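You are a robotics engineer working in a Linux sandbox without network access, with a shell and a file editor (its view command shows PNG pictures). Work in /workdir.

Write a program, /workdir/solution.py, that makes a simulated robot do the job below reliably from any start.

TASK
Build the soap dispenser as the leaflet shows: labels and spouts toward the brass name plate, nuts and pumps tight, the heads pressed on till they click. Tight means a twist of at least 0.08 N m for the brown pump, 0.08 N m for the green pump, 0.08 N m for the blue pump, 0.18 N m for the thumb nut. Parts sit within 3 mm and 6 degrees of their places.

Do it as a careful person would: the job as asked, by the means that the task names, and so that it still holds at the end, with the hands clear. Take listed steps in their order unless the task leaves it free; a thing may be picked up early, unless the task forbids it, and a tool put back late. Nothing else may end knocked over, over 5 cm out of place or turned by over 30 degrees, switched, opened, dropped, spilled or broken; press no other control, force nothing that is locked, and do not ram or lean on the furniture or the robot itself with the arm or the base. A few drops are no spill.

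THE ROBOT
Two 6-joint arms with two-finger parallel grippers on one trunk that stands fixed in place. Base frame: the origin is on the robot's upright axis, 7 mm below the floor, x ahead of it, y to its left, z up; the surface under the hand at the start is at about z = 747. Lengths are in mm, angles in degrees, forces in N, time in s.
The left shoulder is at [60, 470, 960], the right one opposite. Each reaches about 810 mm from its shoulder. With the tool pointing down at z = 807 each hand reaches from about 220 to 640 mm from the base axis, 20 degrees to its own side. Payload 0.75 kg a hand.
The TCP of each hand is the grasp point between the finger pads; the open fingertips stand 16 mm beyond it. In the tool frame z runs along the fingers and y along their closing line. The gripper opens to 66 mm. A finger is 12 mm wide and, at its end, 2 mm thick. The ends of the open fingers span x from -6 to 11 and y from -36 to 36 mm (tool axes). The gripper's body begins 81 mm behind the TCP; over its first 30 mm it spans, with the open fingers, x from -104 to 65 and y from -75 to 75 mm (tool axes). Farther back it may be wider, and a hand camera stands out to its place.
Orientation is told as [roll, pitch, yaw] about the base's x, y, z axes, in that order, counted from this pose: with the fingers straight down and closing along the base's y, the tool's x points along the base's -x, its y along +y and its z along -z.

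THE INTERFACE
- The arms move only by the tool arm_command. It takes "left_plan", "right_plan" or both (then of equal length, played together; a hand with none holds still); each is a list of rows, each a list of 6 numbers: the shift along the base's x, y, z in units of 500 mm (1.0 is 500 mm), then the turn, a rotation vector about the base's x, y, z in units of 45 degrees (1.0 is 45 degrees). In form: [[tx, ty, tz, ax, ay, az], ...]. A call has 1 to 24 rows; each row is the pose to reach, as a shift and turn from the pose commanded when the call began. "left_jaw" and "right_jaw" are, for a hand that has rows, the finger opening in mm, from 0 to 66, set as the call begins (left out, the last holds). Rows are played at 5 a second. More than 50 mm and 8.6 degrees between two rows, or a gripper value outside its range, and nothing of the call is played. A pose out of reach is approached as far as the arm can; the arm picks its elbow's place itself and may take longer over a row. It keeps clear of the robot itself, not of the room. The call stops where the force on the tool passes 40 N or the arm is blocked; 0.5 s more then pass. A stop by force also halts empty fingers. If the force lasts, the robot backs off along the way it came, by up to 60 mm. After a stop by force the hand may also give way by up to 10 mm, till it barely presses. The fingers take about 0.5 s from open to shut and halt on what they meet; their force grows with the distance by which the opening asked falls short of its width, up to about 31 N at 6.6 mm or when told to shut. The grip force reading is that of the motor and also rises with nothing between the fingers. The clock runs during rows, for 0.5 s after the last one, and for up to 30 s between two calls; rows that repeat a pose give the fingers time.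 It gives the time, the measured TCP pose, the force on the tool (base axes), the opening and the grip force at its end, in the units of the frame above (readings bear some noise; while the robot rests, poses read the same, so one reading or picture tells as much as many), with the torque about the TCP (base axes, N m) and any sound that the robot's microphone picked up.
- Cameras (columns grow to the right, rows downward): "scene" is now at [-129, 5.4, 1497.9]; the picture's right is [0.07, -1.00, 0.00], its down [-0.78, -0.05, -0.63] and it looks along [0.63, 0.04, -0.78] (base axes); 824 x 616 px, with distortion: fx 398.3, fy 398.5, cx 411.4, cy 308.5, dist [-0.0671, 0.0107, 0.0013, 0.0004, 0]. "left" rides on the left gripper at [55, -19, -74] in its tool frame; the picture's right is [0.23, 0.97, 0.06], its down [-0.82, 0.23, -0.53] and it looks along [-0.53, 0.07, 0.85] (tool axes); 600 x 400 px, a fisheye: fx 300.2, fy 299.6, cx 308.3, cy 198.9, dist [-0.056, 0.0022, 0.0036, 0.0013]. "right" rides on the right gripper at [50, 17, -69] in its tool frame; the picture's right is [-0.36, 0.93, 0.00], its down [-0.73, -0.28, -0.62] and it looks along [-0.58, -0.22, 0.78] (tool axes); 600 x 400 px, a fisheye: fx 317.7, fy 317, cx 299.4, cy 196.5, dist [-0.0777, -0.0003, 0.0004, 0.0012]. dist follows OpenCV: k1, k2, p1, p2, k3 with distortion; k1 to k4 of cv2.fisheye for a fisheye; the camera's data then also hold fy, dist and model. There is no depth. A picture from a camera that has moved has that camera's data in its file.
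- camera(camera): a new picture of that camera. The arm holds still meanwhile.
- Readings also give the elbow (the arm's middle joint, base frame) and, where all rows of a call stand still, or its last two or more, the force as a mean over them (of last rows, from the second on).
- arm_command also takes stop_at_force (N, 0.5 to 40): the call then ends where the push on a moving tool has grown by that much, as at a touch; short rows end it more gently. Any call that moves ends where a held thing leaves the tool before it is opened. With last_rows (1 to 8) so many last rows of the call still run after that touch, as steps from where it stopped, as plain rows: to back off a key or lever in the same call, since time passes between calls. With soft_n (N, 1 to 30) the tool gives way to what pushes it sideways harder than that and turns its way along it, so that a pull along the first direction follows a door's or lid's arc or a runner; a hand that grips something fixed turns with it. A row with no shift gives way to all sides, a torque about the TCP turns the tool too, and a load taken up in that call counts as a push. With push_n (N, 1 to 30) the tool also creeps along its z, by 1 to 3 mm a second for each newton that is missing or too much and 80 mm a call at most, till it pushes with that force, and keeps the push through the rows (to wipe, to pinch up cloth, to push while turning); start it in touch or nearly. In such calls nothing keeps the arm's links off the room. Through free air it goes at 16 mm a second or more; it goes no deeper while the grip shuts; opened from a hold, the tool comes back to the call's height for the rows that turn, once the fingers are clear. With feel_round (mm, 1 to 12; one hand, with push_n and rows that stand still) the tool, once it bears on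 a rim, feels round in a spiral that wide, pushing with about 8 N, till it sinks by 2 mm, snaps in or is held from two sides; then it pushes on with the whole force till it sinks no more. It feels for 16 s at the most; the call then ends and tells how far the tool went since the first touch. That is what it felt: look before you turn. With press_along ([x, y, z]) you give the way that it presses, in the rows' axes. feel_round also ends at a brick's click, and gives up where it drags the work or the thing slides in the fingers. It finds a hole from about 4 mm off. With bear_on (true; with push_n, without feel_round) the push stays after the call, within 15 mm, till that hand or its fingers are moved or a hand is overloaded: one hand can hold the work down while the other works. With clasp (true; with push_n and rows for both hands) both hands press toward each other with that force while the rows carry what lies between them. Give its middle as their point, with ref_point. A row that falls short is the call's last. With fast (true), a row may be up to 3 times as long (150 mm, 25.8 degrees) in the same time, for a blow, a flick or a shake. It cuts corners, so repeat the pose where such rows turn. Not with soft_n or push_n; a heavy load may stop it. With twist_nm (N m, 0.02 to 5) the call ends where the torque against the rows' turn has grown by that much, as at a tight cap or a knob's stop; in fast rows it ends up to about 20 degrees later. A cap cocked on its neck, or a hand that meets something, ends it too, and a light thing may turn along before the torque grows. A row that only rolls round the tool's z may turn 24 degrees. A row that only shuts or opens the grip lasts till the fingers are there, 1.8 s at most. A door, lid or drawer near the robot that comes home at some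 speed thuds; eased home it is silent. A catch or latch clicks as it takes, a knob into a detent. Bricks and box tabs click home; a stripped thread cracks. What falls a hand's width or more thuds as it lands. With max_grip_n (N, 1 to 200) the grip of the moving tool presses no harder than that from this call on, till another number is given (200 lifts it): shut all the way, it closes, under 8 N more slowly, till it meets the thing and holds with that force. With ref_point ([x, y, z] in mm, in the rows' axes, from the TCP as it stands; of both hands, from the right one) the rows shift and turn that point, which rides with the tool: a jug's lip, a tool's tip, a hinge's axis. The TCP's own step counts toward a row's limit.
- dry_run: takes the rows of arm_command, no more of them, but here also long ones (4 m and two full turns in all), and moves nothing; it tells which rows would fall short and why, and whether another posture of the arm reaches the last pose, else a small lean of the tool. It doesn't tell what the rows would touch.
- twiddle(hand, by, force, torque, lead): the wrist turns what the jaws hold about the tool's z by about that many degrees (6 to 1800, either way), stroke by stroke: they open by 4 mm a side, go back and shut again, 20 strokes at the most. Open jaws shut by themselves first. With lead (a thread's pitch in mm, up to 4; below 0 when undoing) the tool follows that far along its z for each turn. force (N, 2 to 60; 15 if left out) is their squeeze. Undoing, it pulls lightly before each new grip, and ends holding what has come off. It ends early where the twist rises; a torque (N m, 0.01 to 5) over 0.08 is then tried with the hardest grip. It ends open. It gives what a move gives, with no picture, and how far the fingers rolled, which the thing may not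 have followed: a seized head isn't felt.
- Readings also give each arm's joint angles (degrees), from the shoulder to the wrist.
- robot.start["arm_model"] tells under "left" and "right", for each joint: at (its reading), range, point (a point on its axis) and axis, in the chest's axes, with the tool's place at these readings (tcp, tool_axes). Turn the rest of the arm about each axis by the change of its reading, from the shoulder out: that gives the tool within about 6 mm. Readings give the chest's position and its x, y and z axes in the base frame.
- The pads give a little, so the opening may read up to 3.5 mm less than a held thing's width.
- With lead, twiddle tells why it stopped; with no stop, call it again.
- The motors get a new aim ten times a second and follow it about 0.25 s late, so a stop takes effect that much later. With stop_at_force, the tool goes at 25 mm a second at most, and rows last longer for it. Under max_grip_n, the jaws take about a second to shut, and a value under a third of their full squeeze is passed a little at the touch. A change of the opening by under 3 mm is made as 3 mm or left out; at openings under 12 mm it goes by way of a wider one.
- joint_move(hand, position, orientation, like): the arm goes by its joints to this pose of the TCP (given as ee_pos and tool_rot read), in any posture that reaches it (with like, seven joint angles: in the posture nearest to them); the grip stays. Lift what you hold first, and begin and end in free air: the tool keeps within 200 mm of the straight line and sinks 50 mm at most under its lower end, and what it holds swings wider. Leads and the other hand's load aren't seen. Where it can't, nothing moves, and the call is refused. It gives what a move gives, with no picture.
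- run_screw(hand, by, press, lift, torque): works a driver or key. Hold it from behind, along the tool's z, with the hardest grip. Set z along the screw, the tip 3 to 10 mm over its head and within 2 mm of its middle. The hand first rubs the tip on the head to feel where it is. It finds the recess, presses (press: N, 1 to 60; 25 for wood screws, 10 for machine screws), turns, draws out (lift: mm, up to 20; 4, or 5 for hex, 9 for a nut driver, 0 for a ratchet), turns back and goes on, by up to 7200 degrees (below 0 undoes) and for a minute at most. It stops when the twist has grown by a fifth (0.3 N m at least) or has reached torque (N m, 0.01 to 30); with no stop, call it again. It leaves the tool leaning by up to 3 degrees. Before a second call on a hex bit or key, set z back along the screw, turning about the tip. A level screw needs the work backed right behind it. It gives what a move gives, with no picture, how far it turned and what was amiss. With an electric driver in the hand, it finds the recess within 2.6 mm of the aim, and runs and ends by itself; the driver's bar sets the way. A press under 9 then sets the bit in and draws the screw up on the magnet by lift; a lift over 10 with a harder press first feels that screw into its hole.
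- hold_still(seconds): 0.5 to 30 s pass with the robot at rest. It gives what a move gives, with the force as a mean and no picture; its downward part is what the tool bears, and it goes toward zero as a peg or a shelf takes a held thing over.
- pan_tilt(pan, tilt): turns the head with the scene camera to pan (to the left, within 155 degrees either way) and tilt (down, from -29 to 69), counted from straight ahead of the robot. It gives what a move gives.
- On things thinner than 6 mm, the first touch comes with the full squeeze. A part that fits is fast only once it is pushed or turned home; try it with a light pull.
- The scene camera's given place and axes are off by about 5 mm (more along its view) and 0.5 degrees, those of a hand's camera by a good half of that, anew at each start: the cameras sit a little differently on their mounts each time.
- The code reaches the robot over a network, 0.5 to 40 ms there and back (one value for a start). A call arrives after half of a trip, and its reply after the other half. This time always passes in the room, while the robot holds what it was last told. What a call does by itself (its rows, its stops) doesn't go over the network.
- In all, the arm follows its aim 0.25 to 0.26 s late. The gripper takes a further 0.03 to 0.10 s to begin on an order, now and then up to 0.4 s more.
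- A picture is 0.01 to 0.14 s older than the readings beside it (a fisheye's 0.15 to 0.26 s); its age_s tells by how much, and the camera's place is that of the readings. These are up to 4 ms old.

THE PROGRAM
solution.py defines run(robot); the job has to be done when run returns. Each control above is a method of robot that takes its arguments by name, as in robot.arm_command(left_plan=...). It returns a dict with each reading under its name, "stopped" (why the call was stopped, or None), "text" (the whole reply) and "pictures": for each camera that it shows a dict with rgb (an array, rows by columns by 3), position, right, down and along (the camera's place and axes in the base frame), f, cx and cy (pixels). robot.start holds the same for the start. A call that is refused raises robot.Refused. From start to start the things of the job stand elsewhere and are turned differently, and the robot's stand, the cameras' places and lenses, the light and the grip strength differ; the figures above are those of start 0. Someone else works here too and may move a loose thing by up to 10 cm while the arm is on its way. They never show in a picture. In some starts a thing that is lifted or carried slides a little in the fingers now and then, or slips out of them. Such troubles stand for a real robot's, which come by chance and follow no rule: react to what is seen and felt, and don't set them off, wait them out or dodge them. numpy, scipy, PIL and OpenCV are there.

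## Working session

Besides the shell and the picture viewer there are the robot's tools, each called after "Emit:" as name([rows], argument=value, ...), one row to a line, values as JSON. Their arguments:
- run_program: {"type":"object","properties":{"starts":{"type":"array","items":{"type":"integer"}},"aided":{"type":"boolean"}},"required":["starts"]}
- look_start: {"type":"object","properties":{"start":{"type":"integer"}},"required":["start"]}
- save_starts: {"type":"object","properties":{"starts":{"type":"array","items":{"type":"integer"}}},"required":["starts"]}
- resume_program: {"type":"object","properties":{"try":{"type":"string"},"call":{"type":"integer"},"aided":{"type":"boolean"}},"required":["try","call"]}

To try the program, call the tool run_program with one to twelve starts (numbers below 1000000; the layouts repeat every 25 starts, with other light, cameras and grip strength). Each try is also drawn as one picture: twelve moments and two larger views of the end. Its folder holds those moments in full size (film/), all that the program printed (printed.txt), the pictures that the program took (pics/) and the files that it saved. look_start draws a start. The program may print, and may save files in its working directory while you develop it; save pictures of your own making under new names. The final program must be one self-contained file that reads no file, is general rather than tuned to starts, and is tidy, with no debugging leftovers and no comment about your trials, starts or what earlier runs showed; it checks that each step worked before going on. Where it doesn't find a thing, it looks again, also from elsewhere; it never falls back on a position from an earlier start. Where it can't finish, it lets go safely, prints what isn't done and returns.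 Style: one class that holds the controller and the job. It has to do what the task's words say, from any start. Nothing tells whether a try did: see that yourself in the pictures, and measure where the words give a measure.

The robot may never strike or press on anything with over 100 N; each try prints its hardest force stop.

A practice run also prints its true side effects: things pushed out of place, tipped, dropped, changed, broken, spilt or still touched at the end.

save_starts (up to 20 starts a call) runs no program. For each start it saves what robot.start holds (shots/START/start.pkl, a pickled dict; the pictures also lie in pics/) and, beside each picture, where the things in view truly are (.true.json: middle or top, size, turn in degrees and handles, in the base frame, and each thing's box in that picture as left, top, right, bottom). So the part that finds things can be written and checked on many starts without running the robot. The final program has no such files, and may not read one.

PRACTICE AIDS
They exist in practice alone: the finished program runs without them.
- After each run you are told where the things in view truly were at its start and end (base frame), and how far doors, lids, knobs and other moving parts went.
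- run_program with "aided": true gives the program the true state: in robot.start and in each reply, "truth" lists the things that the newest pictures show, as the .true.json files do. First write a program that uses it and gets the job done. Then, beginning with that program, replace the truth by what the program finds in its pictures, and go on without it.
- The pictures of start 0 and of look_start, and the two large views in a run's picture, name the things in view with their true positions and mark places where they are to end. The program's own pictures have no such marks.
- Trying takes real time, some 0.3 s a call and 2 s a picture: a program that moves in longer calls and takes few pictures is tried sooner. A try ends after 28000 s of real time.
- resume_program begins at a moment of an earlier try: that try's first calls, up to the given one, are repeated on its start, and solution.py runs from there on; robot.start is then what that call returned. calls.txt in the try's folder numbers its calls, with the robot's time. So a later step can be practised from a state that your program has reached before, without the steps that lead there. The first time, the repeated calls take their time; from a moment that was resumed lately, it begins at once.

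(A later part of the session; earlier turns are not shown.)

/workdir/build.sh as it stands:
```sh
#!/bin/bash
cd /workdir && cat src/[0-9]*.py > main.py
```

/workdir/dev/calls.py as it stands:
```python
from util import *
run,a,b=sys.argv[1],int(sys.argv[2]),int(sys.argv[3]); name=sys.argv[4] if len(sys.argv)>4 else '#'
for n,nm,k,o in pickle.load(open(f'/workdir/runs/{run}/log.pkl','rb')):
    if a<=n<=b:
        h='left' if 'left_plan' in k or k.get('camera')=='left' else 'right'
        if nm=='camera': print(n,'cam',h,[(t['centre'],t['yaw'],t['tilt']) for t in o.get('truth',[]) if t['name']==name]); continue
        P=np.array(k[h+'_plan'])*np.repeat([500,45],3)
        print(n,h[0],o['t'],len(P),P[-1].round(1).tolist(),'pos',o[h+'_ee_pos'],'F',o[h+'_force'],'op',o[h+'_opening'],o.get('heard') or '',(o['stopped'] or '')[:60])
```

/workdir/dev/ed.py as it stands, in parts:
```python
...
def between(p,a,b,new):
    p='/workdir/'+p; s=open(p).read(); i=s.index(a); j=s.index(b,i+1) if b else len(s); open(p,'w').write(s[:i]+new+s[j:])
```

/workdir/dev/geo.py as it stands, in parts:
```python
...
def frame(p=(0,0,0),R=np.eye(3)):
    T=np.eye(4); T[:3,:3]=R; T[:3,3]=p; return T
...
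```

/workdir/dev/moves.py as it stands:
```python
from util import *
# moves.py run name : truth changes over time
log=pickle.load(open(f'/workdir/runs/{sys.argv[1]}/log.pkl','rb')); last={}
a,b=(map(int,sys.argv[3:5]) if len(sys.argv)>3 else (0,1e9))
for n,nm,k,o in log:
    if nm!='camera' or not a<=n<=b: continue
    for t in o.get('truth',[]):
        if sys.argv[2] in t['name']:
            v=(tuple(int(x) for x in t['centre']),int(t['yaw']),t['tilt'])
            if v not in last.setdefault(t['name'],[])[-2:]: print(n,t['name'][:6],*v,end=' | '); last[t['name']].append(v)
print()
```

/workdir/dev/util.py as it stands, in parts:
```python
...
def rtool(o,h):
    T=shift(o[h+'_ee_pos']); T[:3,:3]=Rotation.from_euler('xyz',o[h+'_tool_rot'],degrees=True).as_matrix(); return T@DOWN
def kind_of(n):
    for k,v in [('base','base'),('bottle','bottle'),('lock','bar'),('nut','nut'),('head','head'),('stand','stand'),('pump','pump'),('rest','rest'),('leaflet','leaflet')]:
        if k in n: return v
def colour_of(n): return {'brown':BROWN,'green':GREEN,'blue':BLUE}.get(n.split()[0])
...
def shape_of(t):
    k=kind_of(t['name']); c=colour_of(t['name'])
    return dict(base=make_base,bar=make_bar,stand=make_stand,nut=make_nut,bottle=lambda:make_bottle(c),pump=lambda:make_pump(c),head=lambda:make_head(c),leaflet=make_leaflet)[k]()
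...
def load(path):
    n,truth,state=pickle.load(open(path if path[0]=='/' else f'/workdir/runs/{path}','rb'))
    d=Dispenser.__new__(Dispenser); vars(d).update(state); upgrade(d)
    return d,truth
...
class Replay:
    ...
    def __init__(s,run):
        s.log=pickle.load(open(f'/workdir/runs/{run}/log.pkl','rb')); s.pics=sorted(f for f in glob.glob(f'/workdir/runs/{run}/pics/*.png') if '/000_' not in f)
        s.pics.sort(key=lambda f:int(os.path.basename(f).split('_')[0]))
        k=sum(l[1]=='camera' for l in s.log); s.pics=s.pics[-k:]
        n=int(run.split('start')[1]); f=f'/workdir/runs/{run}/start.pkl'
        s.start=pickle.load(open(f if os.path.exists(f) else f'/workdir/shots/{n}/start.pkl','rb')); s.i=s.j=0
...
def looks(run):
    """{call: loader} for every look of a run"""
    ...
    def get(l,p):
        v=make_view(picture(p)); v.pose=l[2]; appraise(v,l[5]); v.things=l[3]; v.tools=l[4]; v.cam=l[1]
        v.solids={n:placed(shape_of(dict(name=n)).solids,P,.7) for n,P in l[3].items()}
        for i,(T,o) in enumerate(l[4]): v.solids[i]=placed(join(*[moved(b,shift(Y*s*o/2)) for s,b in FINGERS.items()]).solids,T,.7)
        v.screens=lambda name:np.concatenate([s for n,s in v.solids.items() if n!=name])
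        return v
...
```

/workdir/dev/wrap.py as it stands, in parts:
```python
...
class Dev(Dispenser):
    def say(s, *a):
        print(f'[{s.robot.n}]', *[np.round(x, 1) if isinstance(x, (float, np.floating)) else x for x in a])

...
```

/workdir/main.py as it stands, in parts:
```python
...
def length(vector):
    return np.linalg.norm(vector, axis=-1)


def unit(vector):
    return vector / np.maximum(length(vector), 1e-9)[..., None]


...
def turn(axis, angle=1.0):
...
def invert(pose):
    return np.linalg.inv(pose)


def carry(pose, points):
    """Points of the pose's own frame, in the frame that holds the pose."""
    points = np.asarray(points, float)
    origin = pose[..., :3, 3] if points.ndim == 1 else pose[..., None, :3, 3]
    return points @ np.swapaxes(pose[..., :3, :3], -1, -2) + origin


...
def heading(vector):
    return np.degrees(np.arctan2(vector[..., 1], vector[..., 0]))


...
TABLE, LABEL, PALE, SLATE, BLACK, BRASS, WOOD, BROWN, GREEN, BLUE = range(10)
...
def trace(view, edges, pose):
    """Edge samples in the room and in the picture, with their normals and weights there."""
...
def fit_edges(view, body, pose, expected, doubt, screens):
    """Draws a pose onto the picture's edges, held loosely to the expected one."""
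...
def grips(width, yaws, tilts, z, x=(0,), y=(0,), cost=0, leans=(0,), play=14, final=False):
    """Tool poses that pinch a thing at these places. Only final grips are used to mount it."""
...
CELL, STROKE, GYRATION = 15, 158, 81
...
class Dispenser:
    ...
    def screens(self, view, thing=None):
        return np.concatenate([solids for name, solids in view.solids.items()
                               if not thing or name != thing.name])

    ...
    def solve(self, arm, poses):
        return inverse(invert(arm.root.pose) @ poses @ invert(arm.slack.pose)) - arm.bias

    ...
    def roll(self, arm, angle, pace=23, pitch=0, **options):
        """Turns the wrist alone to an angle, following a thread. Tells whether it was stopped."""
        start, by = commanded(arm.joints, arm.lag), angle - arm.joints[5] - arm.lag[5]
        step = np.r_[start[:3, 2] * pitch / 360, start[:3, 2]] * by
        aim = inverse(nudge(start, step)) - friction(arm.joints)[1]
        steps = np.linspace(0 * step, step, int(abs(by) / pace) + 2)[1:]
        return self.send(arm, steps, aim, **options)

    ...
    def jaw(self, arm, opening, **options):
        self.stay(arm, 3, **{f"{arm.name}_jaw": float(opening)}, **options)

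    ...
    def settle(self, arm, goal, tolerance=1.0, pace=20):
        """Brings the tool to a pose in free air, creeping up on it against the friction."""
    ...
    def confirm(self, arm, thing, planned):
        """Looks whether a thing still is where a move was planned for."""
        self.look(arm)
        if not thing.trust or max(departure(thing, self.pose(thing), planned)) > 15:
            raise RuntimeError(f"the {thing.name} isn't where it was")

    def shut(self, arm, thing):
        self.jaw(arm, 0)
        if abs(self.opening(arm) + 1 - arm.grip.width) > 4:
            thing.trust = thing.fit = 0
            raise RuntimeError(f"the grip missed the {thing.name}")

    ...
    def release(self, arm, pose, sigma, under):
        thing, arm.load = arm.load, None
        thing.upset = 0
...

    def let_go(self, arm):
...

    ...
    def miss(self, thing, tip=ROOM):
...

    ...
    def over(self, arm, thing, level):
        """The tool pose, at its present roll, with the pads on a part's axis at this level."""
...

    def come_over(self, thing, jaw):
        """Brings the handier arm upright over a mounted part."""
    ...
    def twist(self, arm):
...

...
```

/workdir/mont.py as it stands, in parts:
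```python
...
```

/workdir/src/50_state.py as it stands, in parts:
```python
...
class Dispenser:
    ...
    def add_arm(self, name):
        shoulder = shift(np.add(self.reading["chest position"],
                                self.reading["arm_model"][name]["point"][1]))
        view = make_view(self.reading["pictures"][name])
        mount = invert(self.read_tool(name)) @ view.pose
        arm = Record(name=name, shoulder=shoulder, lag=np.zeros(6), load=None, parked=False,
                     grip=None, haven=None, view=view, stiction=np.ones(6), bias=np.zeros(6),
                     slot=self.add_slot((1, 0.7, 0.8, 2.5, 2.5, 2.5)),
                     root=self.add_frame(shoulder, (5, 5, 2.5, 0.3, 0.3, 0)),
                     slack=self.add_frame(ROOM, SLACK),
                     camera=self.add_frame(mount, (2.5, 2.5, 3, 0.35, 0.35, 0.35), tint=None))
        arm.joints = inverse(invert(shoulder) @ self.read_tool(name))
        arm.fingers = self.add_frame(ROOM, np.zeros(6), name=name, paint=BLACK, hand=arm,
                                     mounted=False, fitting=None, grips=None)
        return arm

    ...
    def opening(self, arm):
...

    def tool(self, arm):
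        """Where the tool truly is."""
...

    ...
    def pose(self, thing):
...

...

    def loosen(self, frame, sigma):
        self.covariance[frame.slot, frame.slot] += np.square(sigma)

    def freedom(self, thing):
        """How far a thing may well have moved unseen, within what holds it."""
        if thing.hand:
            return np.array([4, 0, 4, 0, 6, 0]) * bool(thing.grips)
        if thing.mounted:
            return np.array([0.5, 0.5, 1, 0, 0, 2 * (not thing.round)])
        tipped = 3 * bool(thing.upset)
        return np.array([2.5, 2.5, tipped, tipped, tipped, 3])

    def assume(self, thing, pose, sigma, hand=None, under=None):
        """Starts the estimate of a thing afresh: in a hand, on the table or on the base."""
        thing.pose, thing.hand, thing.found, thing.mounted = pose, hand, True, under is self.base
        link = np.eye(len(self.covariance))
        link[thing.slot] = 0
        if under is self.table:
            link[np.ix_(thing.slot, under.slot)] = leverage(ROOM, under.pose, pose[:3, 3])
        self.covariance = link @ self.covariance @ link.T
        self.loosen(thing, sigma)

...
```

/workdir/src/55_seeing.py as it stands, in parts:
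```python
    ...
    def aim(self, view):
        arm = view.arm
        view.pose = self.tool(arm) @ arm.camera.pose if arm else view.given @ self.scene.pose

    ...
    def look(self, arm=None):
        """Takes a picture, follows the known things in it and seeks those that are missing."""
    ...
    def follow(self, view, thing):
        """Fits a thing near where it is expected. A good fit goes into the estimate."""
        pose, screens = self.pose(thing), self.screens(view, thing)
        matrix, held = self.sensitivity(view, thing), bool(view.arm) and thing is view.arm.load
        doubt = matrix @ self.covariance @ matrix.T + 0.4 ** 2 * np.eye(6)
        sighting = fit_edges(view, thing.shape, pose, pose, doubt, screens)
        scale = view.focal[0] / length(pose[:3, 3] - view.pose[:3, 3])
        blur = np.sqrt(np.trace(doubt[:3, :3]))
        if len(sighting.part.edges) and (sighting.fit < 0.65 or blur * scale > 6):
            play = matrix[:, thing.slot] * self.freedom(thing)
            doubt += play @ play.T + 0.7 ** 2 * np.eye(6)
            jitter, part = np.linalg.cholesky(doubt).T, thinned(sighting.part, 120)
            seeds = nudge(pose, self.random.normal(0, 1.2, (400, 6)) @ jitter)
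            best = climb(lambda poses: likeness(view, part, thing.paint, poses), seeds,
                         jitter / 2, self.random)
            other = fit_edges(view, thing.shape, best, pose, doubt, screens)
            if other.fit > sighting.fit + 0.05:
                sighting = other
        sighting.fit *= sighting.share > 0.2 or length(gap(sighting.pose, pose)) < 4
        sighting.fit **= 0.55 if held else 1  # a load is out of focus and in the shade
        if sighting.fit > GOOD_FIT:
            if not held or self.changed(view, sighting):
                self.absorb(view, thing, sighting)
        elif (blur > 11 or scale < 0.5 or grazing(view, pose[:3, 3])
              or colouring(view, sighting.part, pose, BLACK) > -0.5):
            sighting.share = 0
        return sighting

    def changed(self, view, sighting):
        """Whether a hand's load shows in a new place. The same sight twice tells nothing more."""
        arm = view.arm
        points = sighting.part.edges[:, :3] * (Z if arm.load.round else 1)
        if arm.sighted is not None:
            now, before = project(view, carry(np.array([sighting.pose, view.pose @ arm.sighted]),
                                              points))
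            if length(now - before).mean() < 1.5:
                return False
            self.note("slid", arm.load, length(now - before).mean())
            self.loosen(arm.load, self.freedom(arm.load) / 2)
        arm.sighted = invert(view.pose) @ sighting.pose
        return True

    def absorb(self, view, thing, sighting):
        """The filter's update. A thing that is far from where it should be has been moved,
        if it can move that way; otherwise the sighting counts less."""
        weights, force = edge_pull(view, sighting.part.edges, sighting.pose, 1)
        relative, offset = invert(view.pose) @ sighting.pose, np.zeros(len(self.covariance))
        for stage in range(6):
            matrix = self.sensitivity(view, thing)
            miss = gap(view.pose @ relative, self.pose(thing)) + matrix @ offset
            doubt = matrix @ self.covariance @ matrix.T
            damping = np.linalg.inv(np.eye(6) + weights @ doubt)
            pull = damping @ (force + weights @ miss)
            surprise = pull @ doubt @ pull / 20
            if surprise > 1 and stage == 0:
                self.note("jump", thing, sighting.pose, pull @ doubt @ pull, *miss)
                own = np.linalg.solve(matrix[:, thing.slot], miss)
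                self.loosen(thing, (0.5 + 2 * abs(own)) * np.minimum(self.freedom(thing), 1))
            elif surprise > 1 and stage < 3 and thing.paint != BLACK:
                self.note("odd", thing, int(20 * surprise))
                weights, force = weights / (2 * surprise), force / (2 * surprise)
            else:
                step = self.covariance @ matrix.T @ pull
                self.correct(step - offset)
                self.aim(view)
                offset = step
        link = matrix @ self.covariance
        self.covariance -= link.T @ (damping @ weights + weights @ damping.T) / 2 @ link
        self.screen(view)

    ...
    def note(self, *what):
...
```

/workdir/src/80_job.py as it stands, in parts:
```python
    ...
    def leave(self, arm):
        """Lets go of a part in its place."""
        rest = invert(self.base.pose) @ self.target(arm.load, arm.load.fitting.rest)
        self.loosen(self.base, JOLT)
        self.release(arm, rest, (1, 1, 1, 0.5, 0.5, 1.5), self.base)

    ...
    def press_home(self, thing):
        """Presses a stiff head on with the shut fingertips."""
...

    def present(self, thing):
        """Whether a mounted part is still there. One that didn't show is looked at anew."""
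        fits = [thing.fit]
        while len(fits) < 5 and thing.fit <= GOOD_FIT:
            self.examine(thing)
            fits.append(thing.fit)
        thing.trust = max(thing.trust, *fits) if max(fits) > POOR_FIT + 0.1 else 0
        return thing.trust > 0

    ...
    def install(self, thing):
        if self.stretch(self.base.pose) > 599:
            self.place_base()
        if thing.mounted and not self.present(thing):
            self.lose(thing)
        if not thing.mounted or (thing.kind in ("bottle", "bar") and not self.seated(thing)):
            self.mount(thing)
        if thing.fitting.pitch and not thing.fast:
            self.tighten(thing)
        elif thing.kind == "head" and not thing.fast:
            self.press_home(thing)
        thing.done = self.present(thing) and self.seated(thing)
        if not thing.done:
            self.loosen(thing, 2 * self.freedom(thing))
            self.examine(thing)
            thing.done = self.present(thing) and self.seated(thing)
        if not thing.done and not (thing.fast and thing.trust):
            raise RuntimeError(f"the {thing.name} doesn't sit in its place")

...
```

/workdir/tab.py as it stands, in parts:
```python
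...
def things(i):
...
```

View /workdir/v/a.png

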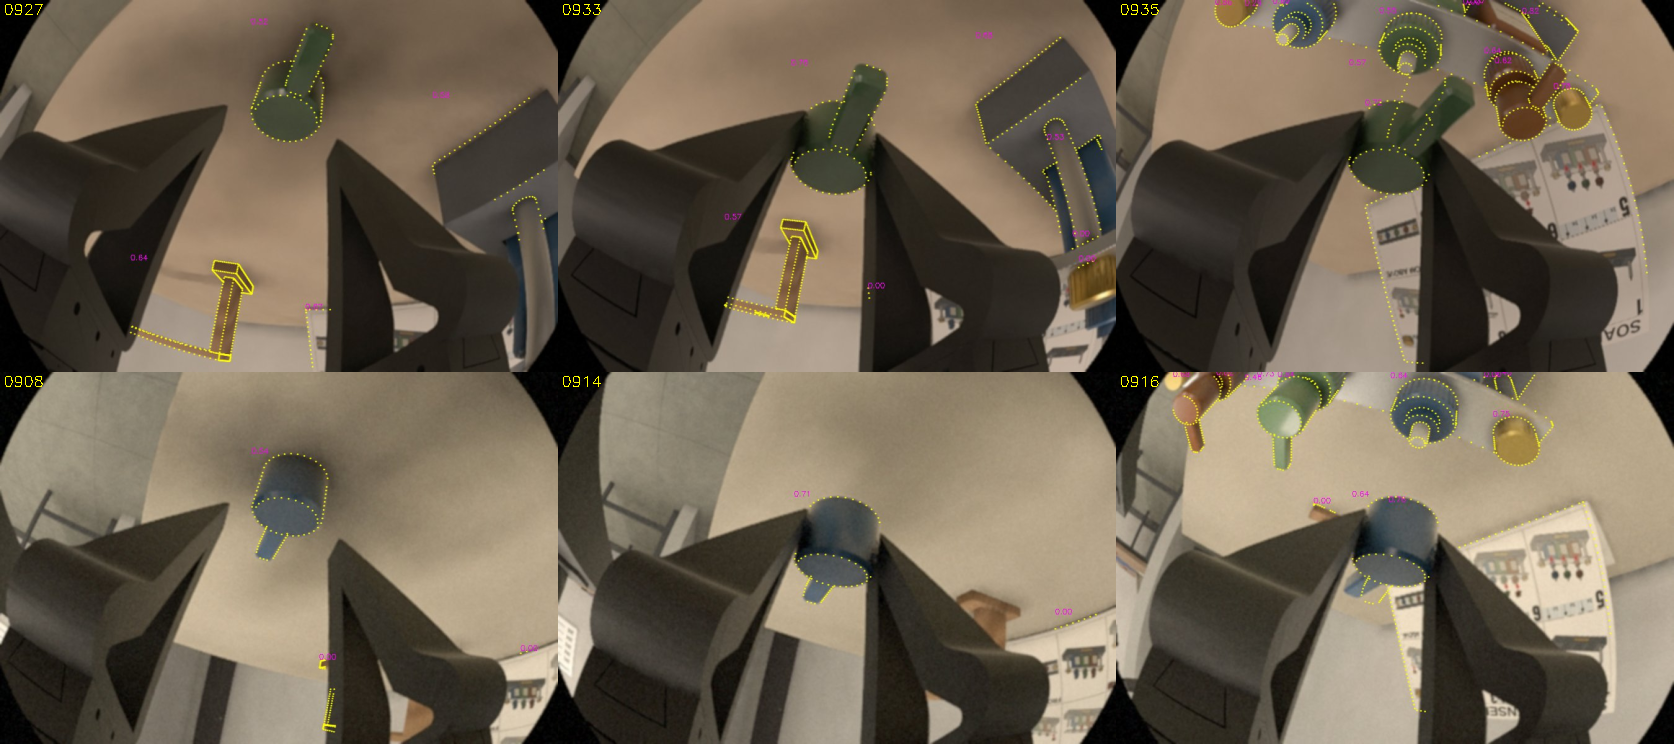

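```bash
cd /workdir; ./e <<'E'
between('src/50_state.py','''    def loosen(self''','''    def assume(''','''    def loosen(self, frame, sigma):
        """Adds doubt about a frame: along each of its axes, or along each of some steps."""
        steps = sigma if np.ndim(sigma) == 2 else np.diag(sigma)
        self.covariance[np.ix_(frame.slot, frame.slot)] += steps.T @ steps

    def freedom(self, thing):
        """The steps that a thing may well have made unseen, within what holds it."""
        if thing.hand:
            spin = np.r_[0, 0, 0, thing.pose[:3, 2]] * 10 * (thing.kind == "head")
            return np.r_[np.diag([4, 0, 4, 0, 6, 0]), [spin]] * (thing.kind != "fingers")
        if thing.mounted:
            return np.diag([0.5, 0.5, 1, 0, 0, 8 if thing.kind == "head" else 2 * (not thing.round)])
        tipped = 3 * bool(thing.upset)
        return np.diag([2.5, 2.5, tipped, tipped, tipped, 3])

''')
sub('src/50_state.py','''name=name, paint=BLACK, hand=arm,
                                     mounted=False, fitting=None, grips=None)''','''name=name, kind="fingers", paint=BLACK,
                                     hand=arm, mounted=False)''')
sub('src/55_seeing.py','matrix[:, thing.slot] * self.freedom(thing)','matrix[:, thing.slot] @ self.freedom(thing).T')
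sub('src/55_seeing.py','if other.fit > sighting.fit + 0.05:','if other.fit > sighting.fit + (0.025 if held else 0.05):')
sub('src/55_seeing.py','''                own = np.linalg.solve(matrix[:, thing.slot], miss)
                self.loosen(thing, (0.5 + 2 * abs(own)) * np.minimum(self.freedom(thing), 1))
''','''                own = np.linalg.solve(matrix[:, thing.slot], miss[:, None])
                ways = self.freedom(thing) / np.maximum(length(self.freedom(thing)), 1)[:, None]
                self.loosen(thing, (0.5 + 2 * abs(unit(ways) @ own)) * ways)
''')
E
cat ex/common.py ex/job.py; cat > ex/turn.py <<'E'
def experiment(d):
    t=d.heads[1]
    def tr(): d.say([(k,u['centre'],u['yaw']) for k,u in d.robot.truth.items() if k.startswith('green')])
    arm=d.come_over(t,39); tr()
    for by in (-15,15,15,-15):
        off=(heading((invert(d.pose(t))@d.tool(arm))[:3,1])+90)%180-90
        d.roll(arm,arm.joints[5]+off); d.look(arm)
        d.settle(arm,d.over(arm,t,30),2); d.look(arm)
        d.settle(arm,d.over(arm,t,9),1,4); d.jaw(arm,0)
        for k in range(5):
            d.roll(arm,arm.joints[5]+arm.lag[5]+by/5,2); d.say(arm.joints[5],round(d.twist(arm)*1000),d.opening(arm))
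        d.let_go(arm); tr(); d.say(by,d.miss(t))
E
./mk.sh ex/turn.py /workdir/runs/036_start15/bH.pkl
```

```text
def tr(d,name):
    return [(t['centre'],t['yaw'],t['tilt']) for t in d.robot.seen if t['name']==name]
def state(d,a,txt=''):
    r=d.reading; d.say(txt,'t',r['t'],'F',r[a.name+'_force'],'T',r[a.name+'_wrist_torque'],'open',r[a.name+'_opening'])
def extra(d):
    d.say([l for l in d.reading['text'].split('\n') if not l.startswith(('left','right','chest','head','t:'))])
def experiment(d):
    d.build()
    if d.robot.truth: d.verdict()
call 878
```

Emit:
resume_program(try="036_start15", call=878, aided=true)

```text
start 15: the program ran to its end; ended at 1402 s after 63 calls; force stops 0; side effects: none; picture: runs/037_start15/film.png
truly, at the start (base frame, mm): dispenser base middle [521.0, -6.0, 801.0], turned 39.0 degrees; brown bottle middle [509.0, 308.0, 801.0], turned 26.0 degrees; green bottle middle [558.0, 166.0, 801.0], turned -127.0 degrees; blue bottle middle [624.0, 336.0, 801.0], turned -12.0 degrees; lock bar middle [331.0, 279.0, 757.0], turned -41.0 degrees; brown pump middle [609.0, -171.0, 756.0], turned -33.0 degrees; brown pump head middle [463.0, -314.0, 750.0], turned 38.0 degrees; green pump middle [406.0, -449.0, 756.0], turned -105.0 degrees; green pump head middle [377.0, -200.0, 750.0], turned 152.0 degrees; blue pump middle [648.0, -439.0, 755.0], turned -79.0 degrees; blue pump head middle [367.0, -350.0, 750.0], turned 72.0 degrees; thumb nut middle [585.0, -471.0, 748.0], turned -152.0 degrees; thumb nut middle [305.0, 84.0, 748.0], turned 147.0 degrees; pump stand middle [611.0, -294.0, 795.0], turned -70.0 degrees; bar rest middle [334.0, 274.0, 747.0], turned -60.0 degrees
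truly, at the end (base frame, mm): dispenser base middle [378.0, 55.0, 801.0], turned 35.0 degrees; brown bottle middle [327.0, 19.0, 813.0], turned 34.0 degrees; green bottle middle [378.0, 55.0, 813.0], turned 37.0 degrees; blue bottle middle [429.0, 90.0, 813.0], turned 33.0 degrees; lock bar middle [379.0, 55.0, 850.0], turned -145.0 degrees; brown pump middle [327.0, 19.0, 829.0], turned -35.0 degrees; brown pump head middle [334.0, 10.0, 896.0], turned 36.0 degrees; green pump middle [378.0, 55.0, 829.0], turned -68.0 degrees; green pump head middle [385.0, 45.0, 896.0], turned 36.0 degrees; blue pump middle [429.0, 90.0, 829.0], turned -167.0 degrees; blue pump head middle [367.0, -350.0, 750.0], turned 72.0 degrees; thumb nut middle [283.0, -12.0, 861.0], turned 39.0 degrees; thumb nut middle [473.0, 122.0, 861.0], turned 150.0 degrees; bar rest middle [333.0, 274.0, 747.0], turned -60.0 degrees
```

```bash
cd /workdir; ./lq 037_start15; ./lq 036_start17 280 300; ./lq 036_start23 320 335;  ./lq 036_start23 495 510; ./lq 036_start22 418 431
```

```text
[880] [('green bottle', [378.0, 55.0, 813.0], 33.0), ('green pump', [378.0, 55.0, 829.0], -72.0), ('green pump head', [385.0, 45.0, 896.0], 35.0)]
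[889] 0.5 -4 23.9
[890] -2.0 -54 23.9
[891] -5.0 -75 23.9
[892] -8.1 -55 23.9
[893] -11.3 -76 23.9
[896] jump green head [299.01 -0.1 -0.07 0.22 0.02 -0.31 14.5 ]
[896] [('green bottle', [378.0, 55.0, 813.0], 37.0), ('green pump', [378.0, 55.0, 829.0], -68.0), ('green pump head', [387.0, 47.0, 896.0], 50.0)]
[896] -15 [ 0.33 -0.27 0.28 0.06 -0.02 14.72]
[903] -8.6 56 23.9
[904] -6.1 76 23.9
[905] -3.0 105 23.9
[906] 0.1 95 23.9
[907] 2.9 65 23.9
[910] jump green head [311.63 0.28 -0.1 0.14 0.27 -0.6 -14.12]
[910] [('green bottle', [378.0, 55.0, 813.0], 33.0), ('green pump', [378.0, 55.0, 829.0], -73.0), ('green pump head', [385.0, 45.0, 896.0], 35.0)]
[910] 15 [ 0.37 -0.23 0.37 0.06 -0.21 0.44]
[917] 5.3 83 23.9
[918] 8.2 92 23.9
[919] 11.1 83 23.9
[920] 14.2 94 23.9
[921] 17.1 114 23.9
[924] jump green head [302.47 0.14 -0.16 0.15 0.45 0.02 -13.89]
[924] [('green bottle', [378.0, 55.0, 813.0], 33.0), ('green pump', [378.0, 55.0, 829.0], -73.0), ('green pump head', [382.0, 44.0, 896.0], 22.0)]
[924] 15 [ 0.36 -0.27 0.35 0.11 -0.29 -13.58]
[934] 14.4 15 23.9
[935] 11.7 -105 23.9
[936] 8.5 -55 23.9
[937] 5.7 -97 23.9
[938] 2.8 -75 23.9
[941] jump green head [315.03 0.08 -0. 0.37 0.01 -0.22 14.27]
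[941] [('green bottle', [378.0, 55.0, 813.0], 37.0), ('green pump', [378.0, 55.0, 829.0], -68.0), ('green pump head', [385.0, 45.0, 896.0], 36.0)]
[941] -15 [ 0.35 -0.24 0.37 0.17 -0.27 0.8 ]
calls 941 real 96 sim 1402.2 cpu 17
[285] slid first nut 1.9
[287] line [ 1.51 0.6 16.76] [ 0.1 0.23 -0.23]
[287] truly [-0.66 0.73 24.36 2. 0. ]
[289] line [ 0.47 0.66 10.31] [ 0.24 -0.38 0.14]
[289] truly [-0.32 -0.18 17.36 3. 0. ]
[291] line [-1.44 -1.91 0.24] [-0.79 0.43 -0.15]
[291] truly [ 3.19 -0.99 8.35 2. 0. ]
[293] slid first nut 6.2
[293] stray [ 3.8 3.41 -4.22 -2.94 3.93 1.06]
Trouble: the first nut has slid in the fingers
[293] TROUBLE check_hold < line_up < mount < install
[324] gripped first nut 25.2 [ 1.69 1.09 -1.25 -0.06 -0.02 0.04]
[333] slid first nut 2.9
[333] stray [ 0.73 -2.32 -5.75 7.63 2.17 1.07]
Trouble: the first nut has slid in the fingers
[333] TROUBLE check_hold < line_up < mount < install
[497] gripped second nut 25.2 [ 0.01 1.03 0.05 -0.22 -0.1 -0.23]
[505] line [ 0.57 -0.6 18.99] [-0.14 0.23 -0.04]
[505] truly [ 0.49 -0.82 27.51 1. -0. ]
[507] line [ 0.46 -0.27 12.18] [-0.08 0.14 -0. ]
[507] truly [ 0.49 -0.77 20.5 1. -0. ]
[509] slid second nut 2.4
[509] stray [ 0.42 -0.94 -2.15 8.71 2.77 -0.3 ]
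Trouble: the second nut has slid in the fingers
[509] TROUBLE check_hold < line_up < mount < install
[419] jump blue bottle [22.64 0.5 -0.24 0.65 -1.19 -0.43 2.28]
[421] slid first nut 2.1
[421] line [ 0.69 -2.69 20.35] [-4.15 1.84 0.9 ]
[421] truly [-0.95 3.31 28.23 0. 0. ]
[423] line [0.54 0.61 6.46] [ 0.3 0.01 -0.26]
[423] truly [ 0.26 0.59 15.22 5. 0. ]
[425] line [ 0.27 -0.61 4.42] [-0.12 -0.12 0.39]
[425] truly [ 0.75 1.99 13.22 5. -0. ]
[427] jump blue bottle [27.36 0.29 0.95 0.28 0.66 -0.92 0.55]
[427] slid first nut 4.4
[427] sunk [-2.55 -3.81 8.63 -7.52 2.41 0.57] [-0.2, -2.9, 8.6]
[427] truly [1.73 4.66 7.23 0. 0. ]
[428] pulled [0.88 1.18 5.22 0.4 0.02 0.03] [0.7, -4.4, -5.9]
[430] stray [ 0.21 0.83 -2.31 -11.13 -0.8 -1.62]
Trouble: the first nut has slid in the fingers
[430] TROUBLE check_hold < line_up < mount < install
```

```bash
cd /workdir; python dev/calls.py 036_start23 497 511 'thumb nut' | cut -c1-170;  python dev/calls.py 036_start22 410 423 'thumb nut' | grep cam | cut -c1-170; python mont.py v/a.png 3 0.62 runs/036_start23/o/{0333,0507,0509}.jpg runs/036_start22/o/{0419,0421}.jpg runs/036_start17/o/0293.jpg
```

```text
497 l 765.8 3 [0.0, 0.0, 0.0, 0.0, 0.0, 0.0] pos [321.1, 37.3, 758.4] F [-4.7, 6.8, 2.3] op 25.2  
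498 l 766.7 2 [2.2, -3.6, 23.0, -1.2, -0.7, 0.0] pos [320.5, 37.9, 765.5] F [1.3, -4.5, -6.3] op 25.2  
499 l 768.2 5 [0.4, -0.4, 47.5, -0.5, -0.4, 0.0] pos [322.0, 35.4, 812.3] F [0.5, -0.9, -6.2] op 25.2  
500 l 769.4 3 [-0.6, 1.1, 17.3, 0.1, 0.0, 0.1] pos [321.7, 36.1, 829.1] F [0.3, -2.2, -5.5] op 25.2  
501 cam left [([321.0, 44.0, 818.0], -95.0, 0), ([593.0, 455.0, 862.0], 121.0, 0)]
502 l 773.1 13 [225.5, 192.4, 77.7, 3.2, 1.9, 4.9] pos [551.8, 224.5, 921.8] F [-13.6, 7.2, -3.2] op 25.2  
503 cam left [([548.0, 230.0, 911.0], -90.0, 1), ([593.0, 455.0, 862.0], 121.0, 0)]
504 l 774.9 4 [-3.3, -2.2, -25.3, 0.7, 0.3, -0.3] pos [549.0, 221.4, 899.4] F [1.4, -2.1, 2.9] op 25.2  
505 cam left [([545.0, 227.0, 889.0], -91.0, 1), ([593.0, 455.0, 862.0], 121.0, 0)]
506 l 776.8 4 [0.7, -0.1, 5.5, -0.5, -1.5, 0.0] pos [548.8, 221.5, 892.7] F [11.1, -6.1, 0.6] op 25.2  
507 cam left [([545.0, 227.0, 882.0], -90.0, 1), ([593.0, 455.0, 862.0], 121.0, 0)]
508 l 778.3 3 [-0.3, 0.1, -5.5, 0.1, -0.1, -0.0] pos [548.0, 222.0, 886.6] F [12.9, -6.9, -1.6] op 25.2  
509 cam left [([545.0, 228.0, 876.0], -91.0, 1), ([593.0, 455.0, 862.0], 121.0, 0)]
510 l 780.2 4 [-0.3, 1.4, -8.4, 0.5, 0.8, 0.0] pos [547.4, 222.9, 883.5] F [7.9, -4.1, 0.4] op 25.2  
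511 l 781.8 5 [2.8, 2.9, 45.0, -0.3, -0.7, 0.2] pos [548.8, 224.4, 915.8] F [2.4, -1.5, -5.0] op 25.2  
416 cam left [([529.0, -260.0, 750.0], 75.0, 0), ([477.0, 234.0, 820.0], 118.0, 1)]
419 cam left [([529.0, -260.0, 750.0], 75.0, 0), ([254.0, -15.0, 912.0], -12.0, 0)]
421 cam left [([529.0, -260.0, 750.0], 75.0, 0), ([253.0, -19.0, 891.0], -13.0, 0)]
423 cam left [([529.0, -260.0, 750.0], 75.0, 0), ([253.0, -16.0, 878.0], -14.0, 5)]
```

View /workdir/v/a.png

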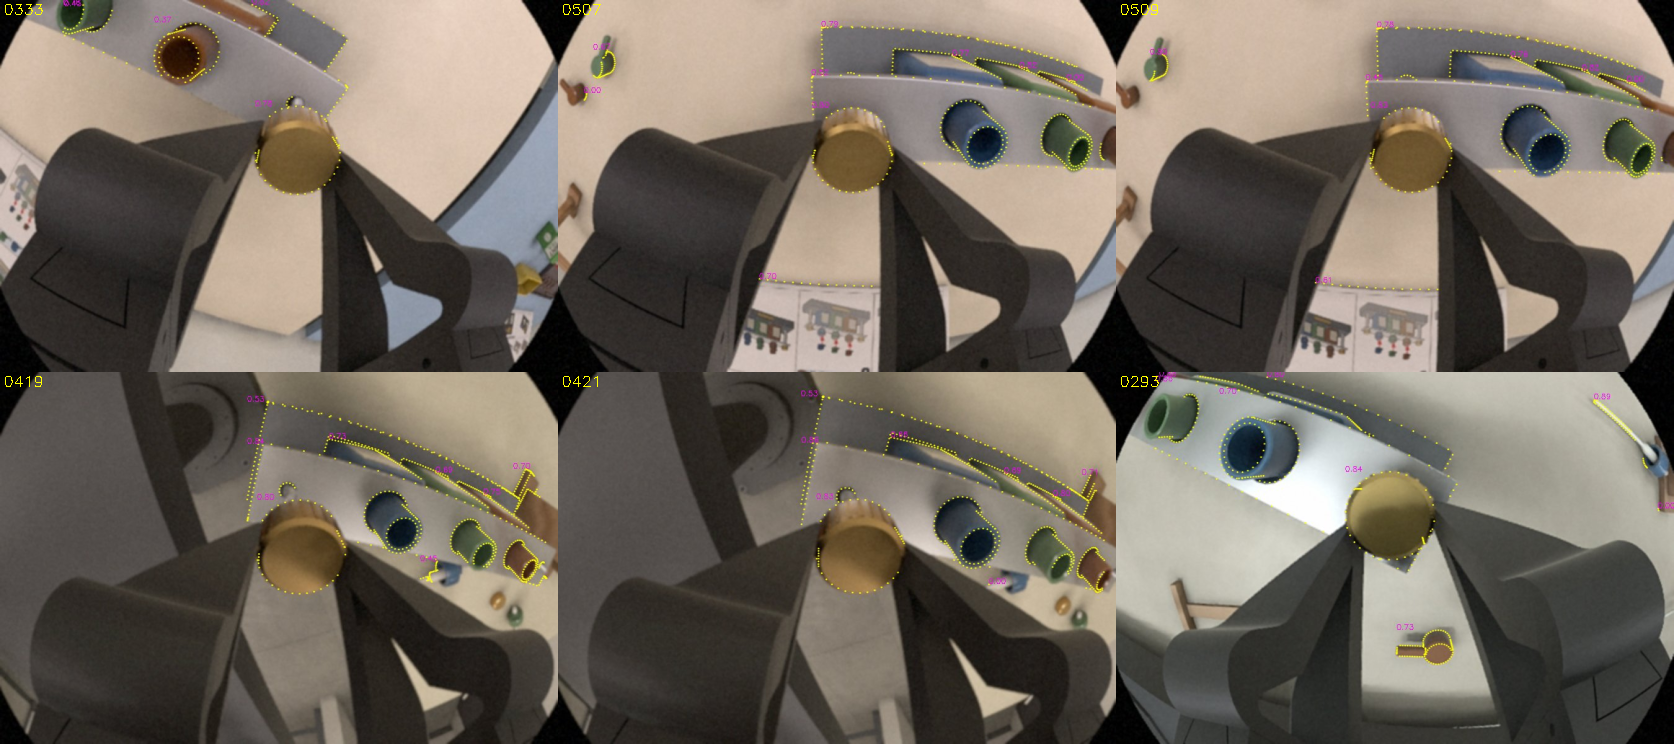

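```bash
cd /workdir; cat > dev/t33.py <<'E'
from util import *
import re
for run in sys.argv[1:]:
    txt=open(f'/workdir/runs/{run}/dev.txt').read(); L=looks(run); ns=sorted(L); log={n:o for n,nm,k,o in pickle.load(open(f'/workdir/runs/{run}/log.pkl','rb'))}
    for n,name,val in re.findall(r'\[(\d+)\] slid (\w+ \w+) ([\d.]+)',txt):
        n=int(n); p=ns[ns.index(n)-1]; a,b=L[p](),L[n](); S=shape_of(dict(name=name))
        if a.cam!=b.cam: continue
        D=np.diag([1,1,1,2,2,2.])**2
        sa=fit_edges(a,S,a.things[name],a.things[name],D,a.screens(name)); sb=fit_edges(b,S,b.things[name],b.things[name],D,b.screens(name))
        _,px,nr,w=trace(b,sb.part.edges,sb.pose); before=trace(b,sb.part.edges,b.pose@invert(a.pose)@sa.pose)[1]
        e=np.sum((px-before)*nr,-1)
        def rel(k,v):
            c=[t for t in log[k].get('truth',[]) if kind_of(t['name'])==kind_of(name) and colour_of(t['name'])==colour_of(name)]
            if not c: return np.full(4,np.nan)
            t=min(c,key=lambda t:length(np.array(t['centre'])-v.things[name][:3,3])); return np.r_[carry(invert(rtool(log[k],v.cam)),t['centre']),t['tilt']]
        print(run[4:],n,name,val,'mean %.1f rms %.1f'%(np.average(abs(e),weights=w),np.average(e*e,weights=w)**.5),(rel(n,b)-rel(p,a)).round(1))
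E
./build.sh; python dev/t33.py $(cd runs; ls -d 036*) 035_start{0,1,4,8,9} | sort -k4,4 -k7,7n
```

```text
Traceback (most recent call last):
  File "/workdir/dev/t33.py", line 16, in <module>
    print(run[4:],n,name,val,'mean %.1f rms %.1f'%(np.average(abs(e),weights=w),np.average(e*e,weights=w)**.5),(rel(n,b)-rel(p,a)).round(1))
                                                                                                                ~~~^^^^^
  File "/workdir/dev/t33.py", line 15, in rel
    t=min(c,key=lambda t:length(np.array(t['centre'])-v.things[name][:3,3])); return np.r_[carry(invert(rtool(log[k],v.cam)),t['centre']),t['tilt']]
                                                                                                        ~~~~~^^^^^^^^^^^^^^
  File "/workdir/dev/util.py", line 6, in rtool
    T=shift(o[h+'_ee_pos']); T[:3,:3]=Rotation.from_euler('xyz',o[h+'_tool_rot'],degrees=True).as_matrix(); return T@DOWN
            ~^^^^^^^^^^^^^
KeyError: 'left_ee_pos'
```

```bash
cd /workdir; sed -i 's/rtool(log\[k\],v.cam)/rtool([log[j] for j in range(k,k-5,-1) if "left_ee_pos" in log[j]][0],v.cam)/' dev/t33.py; python dev/t33.py $(cd runs; ls -d 036*) 035_start{0,1,4,8,9} | sort -k4,4 -k7,7n | tr -s ' ' > /tmp/s.txt; wc -l /tmp/s.txt; grep -e nut -e head -e pump /tmp/s.txt | grep -v stand| cut -c6-
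```

```text
86 /tmp/s.txt
21 828 brown head 1.6 mean 0.3 rms 0.4 [0.7 0.1 0. 0. ]
13 1062 green head 3.7 mean 2.0 rms 2.8 [ 4.6 -5. 0.9 4. ]
21 876 green head 3.4 mean 2.0 rms 3.3 [ 2.7 2.8 -0.8 0. ]
21 940 blue head 2.8 mean 2.2 rms 2.6 [-5.2 -0.6 4.7 1. ]
12 912 green head 2.9 mean 2.3 rms 3.0 [-0.9 3.2 -1.5 1. ]
23 1087 blue head 3.6 mean 2.6 rms 3.2 [ 3.6 8.9 -0.9 0. ]
21 823 brown head 2.9 mean 2.7 rms 3.2 [2.7 3.3 1.4 1. ]
4 876 green head 3.8 mean 2.7 rms 3.9 [0.2 0.9 0.5 2. ]
13 982 brown head 3.9 mean 2.8 rms 3.2 [-3. -2.2 -4.4 1. ]
0 778 brown head 6.5 mean 4.8 rms 5.1 [6. 0.4 2.3 1. ]
23 509 second nut 2.4 mean 0.3 rms 0.5 [-0.4 0.8 -0.1 0. ]
9 354 second nut 1.6 mean 0.3 rms 0.3 [ 0.6 0.7 0.3 -2. ]
17 285 first nut 1.9 mean 0.5 rms 0.6 [-1.6 2.3 1.3 0. ]
23 378 first nut 1.6 mean 0.5 rms 0.5 [-0. -0.1 -0.7 -2. ]
9 68 second nut 2.9 mean 0.5 rms 0.6 [0.2 6.9 0.9 2. ]
9 360 second nut 1.5 mean 0.7 rms 0.8 [-0.2 0. -0.5 0. ]
23 542 second nut 2.5 mean 0.9 rms 1.0 [ 1.2 0.5 -1. -1. ]
23 333 first nut 2.9 mean 1.0 rms 1.5 [0.7 0.7 0.1 1. ]
22 421 first nut 2.1 mean 1.1 rms 1.3 [-0.6 -0.3 0.6 0. ]
22 465 first nut 1.9 mean 1.1 rms 1.2 [1.2 0.1 0.8 1. ]
4 294 first nut 3.2 mean 1.1 rms 1.8 [ 0.1 -0.7 -0.1 0. ]
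23 479 second nut 1.5 mean 1.5 rms 1.5 [-0.4 2.8 -1.2 1. ]
14 325 first nut 2.1 mean 2.0 rms 2.7 [-0.6 -5.6 -2.8 2. ]
15 258 first nut 2.4 mean 2.0 rms 4.3 [ 0.1 -0.4 -0.3 0. ]
22 471 first nut 4.8 mean 2.1 rms 2.3 [ 0.1 -0.1 0. 0. ]
22 478 first nut 2.2 mean 2.1 rms 2.4 [-0.6 -0.2 0.1 1. ]
4 331 first nut 2.4 mean 2.1 rms 2.2 [-0.6 -0.5 0.4 -1. ]
8 307 first nut 2.3 mean 2.1 rms 2.2 [-1.1 -0.3 -0.5 3. ]
9 365 second nut 3.1 mean 2.1 rms 2.2 [-0.4 0.4 -0.9 0. ]
12 479 second nut 2.2 mean 2.2 rms 2.2 [-1.6 -1.1 -4.3 -1. ]
13 348 first nut 2.3 mean 2.2 rms 2.3 [-1.4 -0.2 0. -1. ]
14 336 first nut 2.5 mean 2.3 rms 2.5 [-1.4 0.3 -0.1 -1. ]
23 367 first nut 2.5 mean 2.4 rms 2.6 [-1.1 -0.4 0. -2. ]
23 376 first nut 2.8 mean 2.4 rms 2.5 [-1.4 -0.8 0.2 -2. ]
4 441 second nut 2.7 mean 2.4 rms 2.5 [-1.2 -1. -0.2 -1. ]
9 352 second nut 2.7 mean 2.4 rms 2.6 [-1. -0.1 -0.2 1. ]
22 427 first nut 4.4 mean 3.3 rms 3.7 [-0.8 0.4 -0.7 -5. ]
19 372 first nut 2.7 mean 3.5 rms 3.9 [ 2.3 0.3 0.9 -2. ]
17 293 first nut 6.2 mean 4.9 rms 6.6 [ 1.5 0.3 -0.1 -2. ]
22 583 second nut 9.4 mean 6.2 rms 6.7 [ 3.8 -0.1 -0.5 2. ]
22 84 brown pump 2.9 mean 0.3 rms 0.4 [-3.3 0.6 -1. -5. ]
14 111 green pump 2.1 mean 0.4 rms 0.5 [-1. 2.1 -2.4 -2. ]
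4 641 green pump 1.7 mean 0.5 rms 0.6 [ 4.3 4.5 -0.2 -87. ]
9 729 blue pump 1.6 mean 1.0 rms 1.1 [ 0.5 -0. -1.8 -2. ]
22 108 green pump 1.6 mean 1.2 rms 2.2 [-3.2 1.2 -1.1 -2. ]
4 644 green pump 3.1 mean 1.5 rms 2.0 [ 0.2 0.2 -0.2 0. ]
4 735 blue pump 2.4 mean 1.6 rms 2.2 [ 0.2 -0.8 -0. 0. ]
9 497 brown pump 2.2 mean 1.9 rms 2.4 [-1.4 -0.5 1.2 -2. ]
19 726 blue pump 3.7 mean 2.1 rms 2.8 [ -4. 0.1 2.9 -88. ]
9 480 brown pump 1.9 mean 2.3 rms 2.4 [-3. -0.2 2.6 3. ]
8 824 blue pump 6.5 mean 2.9 rms 4.1 [ -2.9 -4.2 -0.9 -84. ]
13 873 blue pump 2.1 mean 3.6 rms 4.6 [ 0.4 -0.8 -0. 1. ]
9 477 brown pump 2.2 mean 3.8 rms 4.7 [ 0.4 0.1 -0.2 1. ]
13 749 green pump 11.1 mean 8.1 rms 12.8 [0.4 0.6 0.7 0. ]
13 755 green pump 14.1 mean 8.3 rms 11.6 [ -9.7 -9.2 1.9 102. ]
```

```bash
cd /workdir; ./e <<'E'
between('src/55_seeing.py','''        arm = view.arm
        points = sighting.part.edges[:, :3]''','''        arm.sighted = invert(view.pose)''','''        arm, edges = view.arm, sighting.part.edges
        if arm.sighted is not None:
            _, pixels, normals, weights = trace(view, edges, sighting.pose)
            offsets = np.sum((pixels - trace(view, edges, view.pose @ arm.sighted)[1]) * normals, -1)
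            if np.average(offsets ** 2, weights=weights) < 1.9 ** 2:
                return False
            self.note("slid", arm.load, np.average(offsets ** 2, weights=weights) ** 0.5)
            self.loosen(arm.load, self.freedom(arm.load) / 2)
''')
sub('src/80_job.py','''    def present(self''','''    def straighten(self, thing):
        """Turns a head on its stem till the spout points toward the name plate."""
        arm = self.come_over(thing, thing.grips[0].jaw)
        askew = heading((invert(self.pose(thing)) @ self.tool(arm))[:3, 1])
        self.roll(arm, (arm.joints[5] + askew + 90) % 180 - 90)
        for level in (45, 30):
            self.settle(arm, self.over(arm, thing, level), 2)
            self.confirm(arm, thing, self.pose(thing))
        self.settle(arm, self.over(arm, thing, 9), 1, 4)
        self.shut(arm, thing)
        start = arm.joints[5]
        self.roll(arm, np.clip(start + self.miss(thing)[5], -STROKE, STROKE), 5)
        thing.pose = thing.pose @ turn(Z, start - arm.joints[5])
        self.loosen(thing, self.freedom(thing))
        self.let_go(arm)

    def present(self''')
sub('src/80_job.py','''            self.press_home(thing)
        thing.done''','''            self.press_home(thing)
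        for _ in range(3):
            if thing.kind == "head" and self.present(thing) and abs(self.miss(thing)[5]) > 3:
                self.straighten(thing)
        thing.done''')
sub('src/80_job.py','''        self.release(arm, rest, (1, 1, 1, 0.5, 0.5, 1.5), self.base)''','''        self.release(arm, rest, (1, 1, 1, 0.5, 0.5, 5), self.base)''')
E
./lg 036_start16 120 172 | grep -v seek | cut -c1-100 | tail -14; python dev/moves.py 036_start22 'blue pump' | cut -c1-600; ./lq 036_start22 0 1000 | grep -e 'blue pump' -e thud -e site
```

```text
[162] gripped base 13.6 [-0.26 0.57 -1.46 0.12 0.07 0.03]
[167] jump green bottle [25.87 -1.2 0.91 -0.02 0.51 0.97 1.69]
[167] left lf:76 base:71 st:29 bar:73 gB:75 bB:34
[169] left lf:80 base:77 st:43 bar:70 bB:77 rP:42 gP:56 bP:41 bH:63 1N:84
[169] site -116.0 [0. 0. 0.] 0.9 576.6
[169] BEGIN brown bottle t 303.2
[169] checkpoint rB
Trouble: the front of the brown bottle can't be made out
[169] TROUBLE read_mark < fetch < mount < install
[169] checkpoint trouble169
[172] left lf:82 base:76 st:48 bar:69 bB:73 rP:37 gP:56 bP:42 bH:61 1N:84
Trouble: the front of the brown bottle can't be made out
[172] TROUBLE read_mark < fetch < mount < install
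[172] checkpoint trouble172
5 blue p (372, -173, 758) -177 90 | 5 blue p (519, -363, 752) -37 0 | 880 blue p (372, -173, 829) 59 90 | 884 blue p (368, -482, 826) -149 90 | 890 blue p (234, -458, 144) -125 157 | 892 blue p (164, -343, 18) 22 90 | 
[45] site -116.0 [-225. 15. 0.] 7.5 730.1
[189] site -116.0 [-135. -195. 0.] 4.6 664.8
[211] site -116.0 [ -90. -135. 0.] 3.9 674.1
[231] site -116.0 [-45. -60. 0.] 3.8 631.2
[257] site -116.0 [0. 0. 0.] 0.5 563.8
[867] BEGIN blue pump t 1330.8
[867] move blue pump right 5.0 [ 365. -450. 755.41] 32 13.2 [ 0. 0. 70.]
[876] gripped blue pump 30.7 [-0.16 0.09 -1.95 0. -0.02 -0.07]
[889] heard: thud
Trouble: the blue pump is nowhere to be seen
```

```bash
cd /workdir; python dev/calls.py 036_start22 876 890 'blue pump' | cut -c1-170; ./lg 036_start22 876 892 | grep -v seek;  python mont.py v/a.png 3 0.62 runs/036_start22/o/{0880,0884,0890}.jpg; grep -h 'jump.* pump \[' runs/03[56]*/dev.txt | tr -s ' ' | awk '{gsub(/[\[\]]/," "); if ($6*$6+$7*$7>36) print}' | cut -c1-80
```

```text
876 r 1343.8 3 [0.0, 0.0, 0.0, 0.0, 0.0, 0.0] pos [407.2, -167.9, 767.5] F [5.0, 4.1, 0.2] op 30.7  
877 r 1344.8 2 [0.2, -0.2, 9.1, -0.0, -0.1, 0.1] pos [405.5, -169.0, 771.6] F [3.5, 3.3, -5.4] op 30.7  
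878 r 1346.5 6 [2.9, 1.7, 50.8, 0.5, -0.8, -0.1] pos [407.8, -169.5, 821.0] F [2.0, 2.0, -7.1] op 30.7  
879 r 1347.6 3 [-0.2, 1.4, 19.0, 0.2, 0.2, 0.1] pos [406.7, -168.4, 838.7] F [0.5, 0.6, -5.5] op 30.7  
880 cam right [([372.0, -173.0, 829.0], 59.0, 90)]
881 r 1351.9 15 [11.2, -112.3, -8.8, 8.2, 19.5, -87.9] pos [423.4, -275.1, 837.9] F [7.7, 3.4, -4.5] op 30.7  
882 r 1355.4 15 [-21.2, -100.4, -8.0, 1.7, 14.5, -89.4] pos [402.2, -375.6, 830.9] F [6.3, 1.7, -4.3] op 30.7  
883 r 1359.0 15 [-38.9, -74.0, 0.4, -6.2, 14.1, -82.7] pos [362.7, -447.3, 834.2] F [5.8, 0.7, -3.9] op 30.7  
884 cam right [([368.0, -482.0, 826.0], -149.0, 90)]
885 r 1360.7 5 [4.1, 0.9, -63.8, -0.6, 0.4, 0.7] pos [364.1, -446.4, 775.9] F [-2.7, -0.5, 2.4] op 30.7  
886 r 1361.6 2 [2.4, -1.7, -3.7, 0.1, 0.1, 0.3] pos [364.9, -446.9, 771.7] F [-5.6, 1.0, 3.9] op 30.7  
887 r 1362.9 4 [2.3, 0.1, -8.7, 0.0, -0.3, 0.2] pos [366.3, -447.5, 765.1] F [-11.3, -0.3, 16.8] op 30.7  
888 r 1365.1 3 [0.0, 0.0, 0.0, 0.0, 0.0, 0.0] pos [366.5, -447.4, 765.3] F [1.4, -0.2, -0.2] op 45.6  
889 r 1367.0 7 [-2.5, -0.3, 77.5, -0.2, -0.7, -0.2] pos [364.4, -450.0, 832.6] F [-0.8, 1.0, -6.2] op 45.6 thud 
890 cam right [([234.0, -458.0, 144.0], -125.0, 157)]
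[876] gripped blue pump 30.7 [-0.16 0.09 -1.95 0. -0.02 -0.07]
[880] right base:37 bar:43 rP:58 bP:77 rH:46 2N:67
[884] right bP:75
[889] heard: thud
[890] right bP:?0
[892] right bP:?0 bH:64
 562  jump green pump   40.91 -13.71 7.35 2.98 1.76 -0.3 -1.67 
 47  jump brown pump  450.65 -14.79 -0.8 -3.18 -0.17 0.23 -10.23 
 76  jump brown pump   30.15 -8.52 -16.56 2.12 0.09 0.37 0.3  
 628  jump green pump   28. 1.56 -16.71 1.61 -0.2 0.14 0.65 
 82  jump blue pump  388.84 7.11 -18.2 1.24 -0.2 -0.17 5.65 
 109  jump blue pump   30.11 -16.25 -8.73 1.63 0.14 0.5 -0.03 
 101  jump green pump   20.71 -14.92 4.55 1.92 0.72 -0.12 -0.36 
 82  jump brown pump  343.08 -15.52 -1.79 0.12 -0.55 0.6 -0.82 
 86  jump brown pump   46.51 10.52 -23.46 1.18 -0.19 0.56 -0.13 
 726  jump green pump  22. 11.53 -9.34 1.85 -0.53 0.41 -0.36 
 62  jump brown pump  113.46 -4.17 -7.92 3.06 -1.53 -0.18 -2.23 
 47  jump brown pump  283.7 -9.64 -3.12 0.92 -0.26 0.74 1.21 
 715  jump blue pump  20.68 9.46 10.27 1.48 -0.37 -0.78 0.13 
 736  jump green pump  21.71 -7.73 12.47 1.17 -0.03 0.03 0.6  
```

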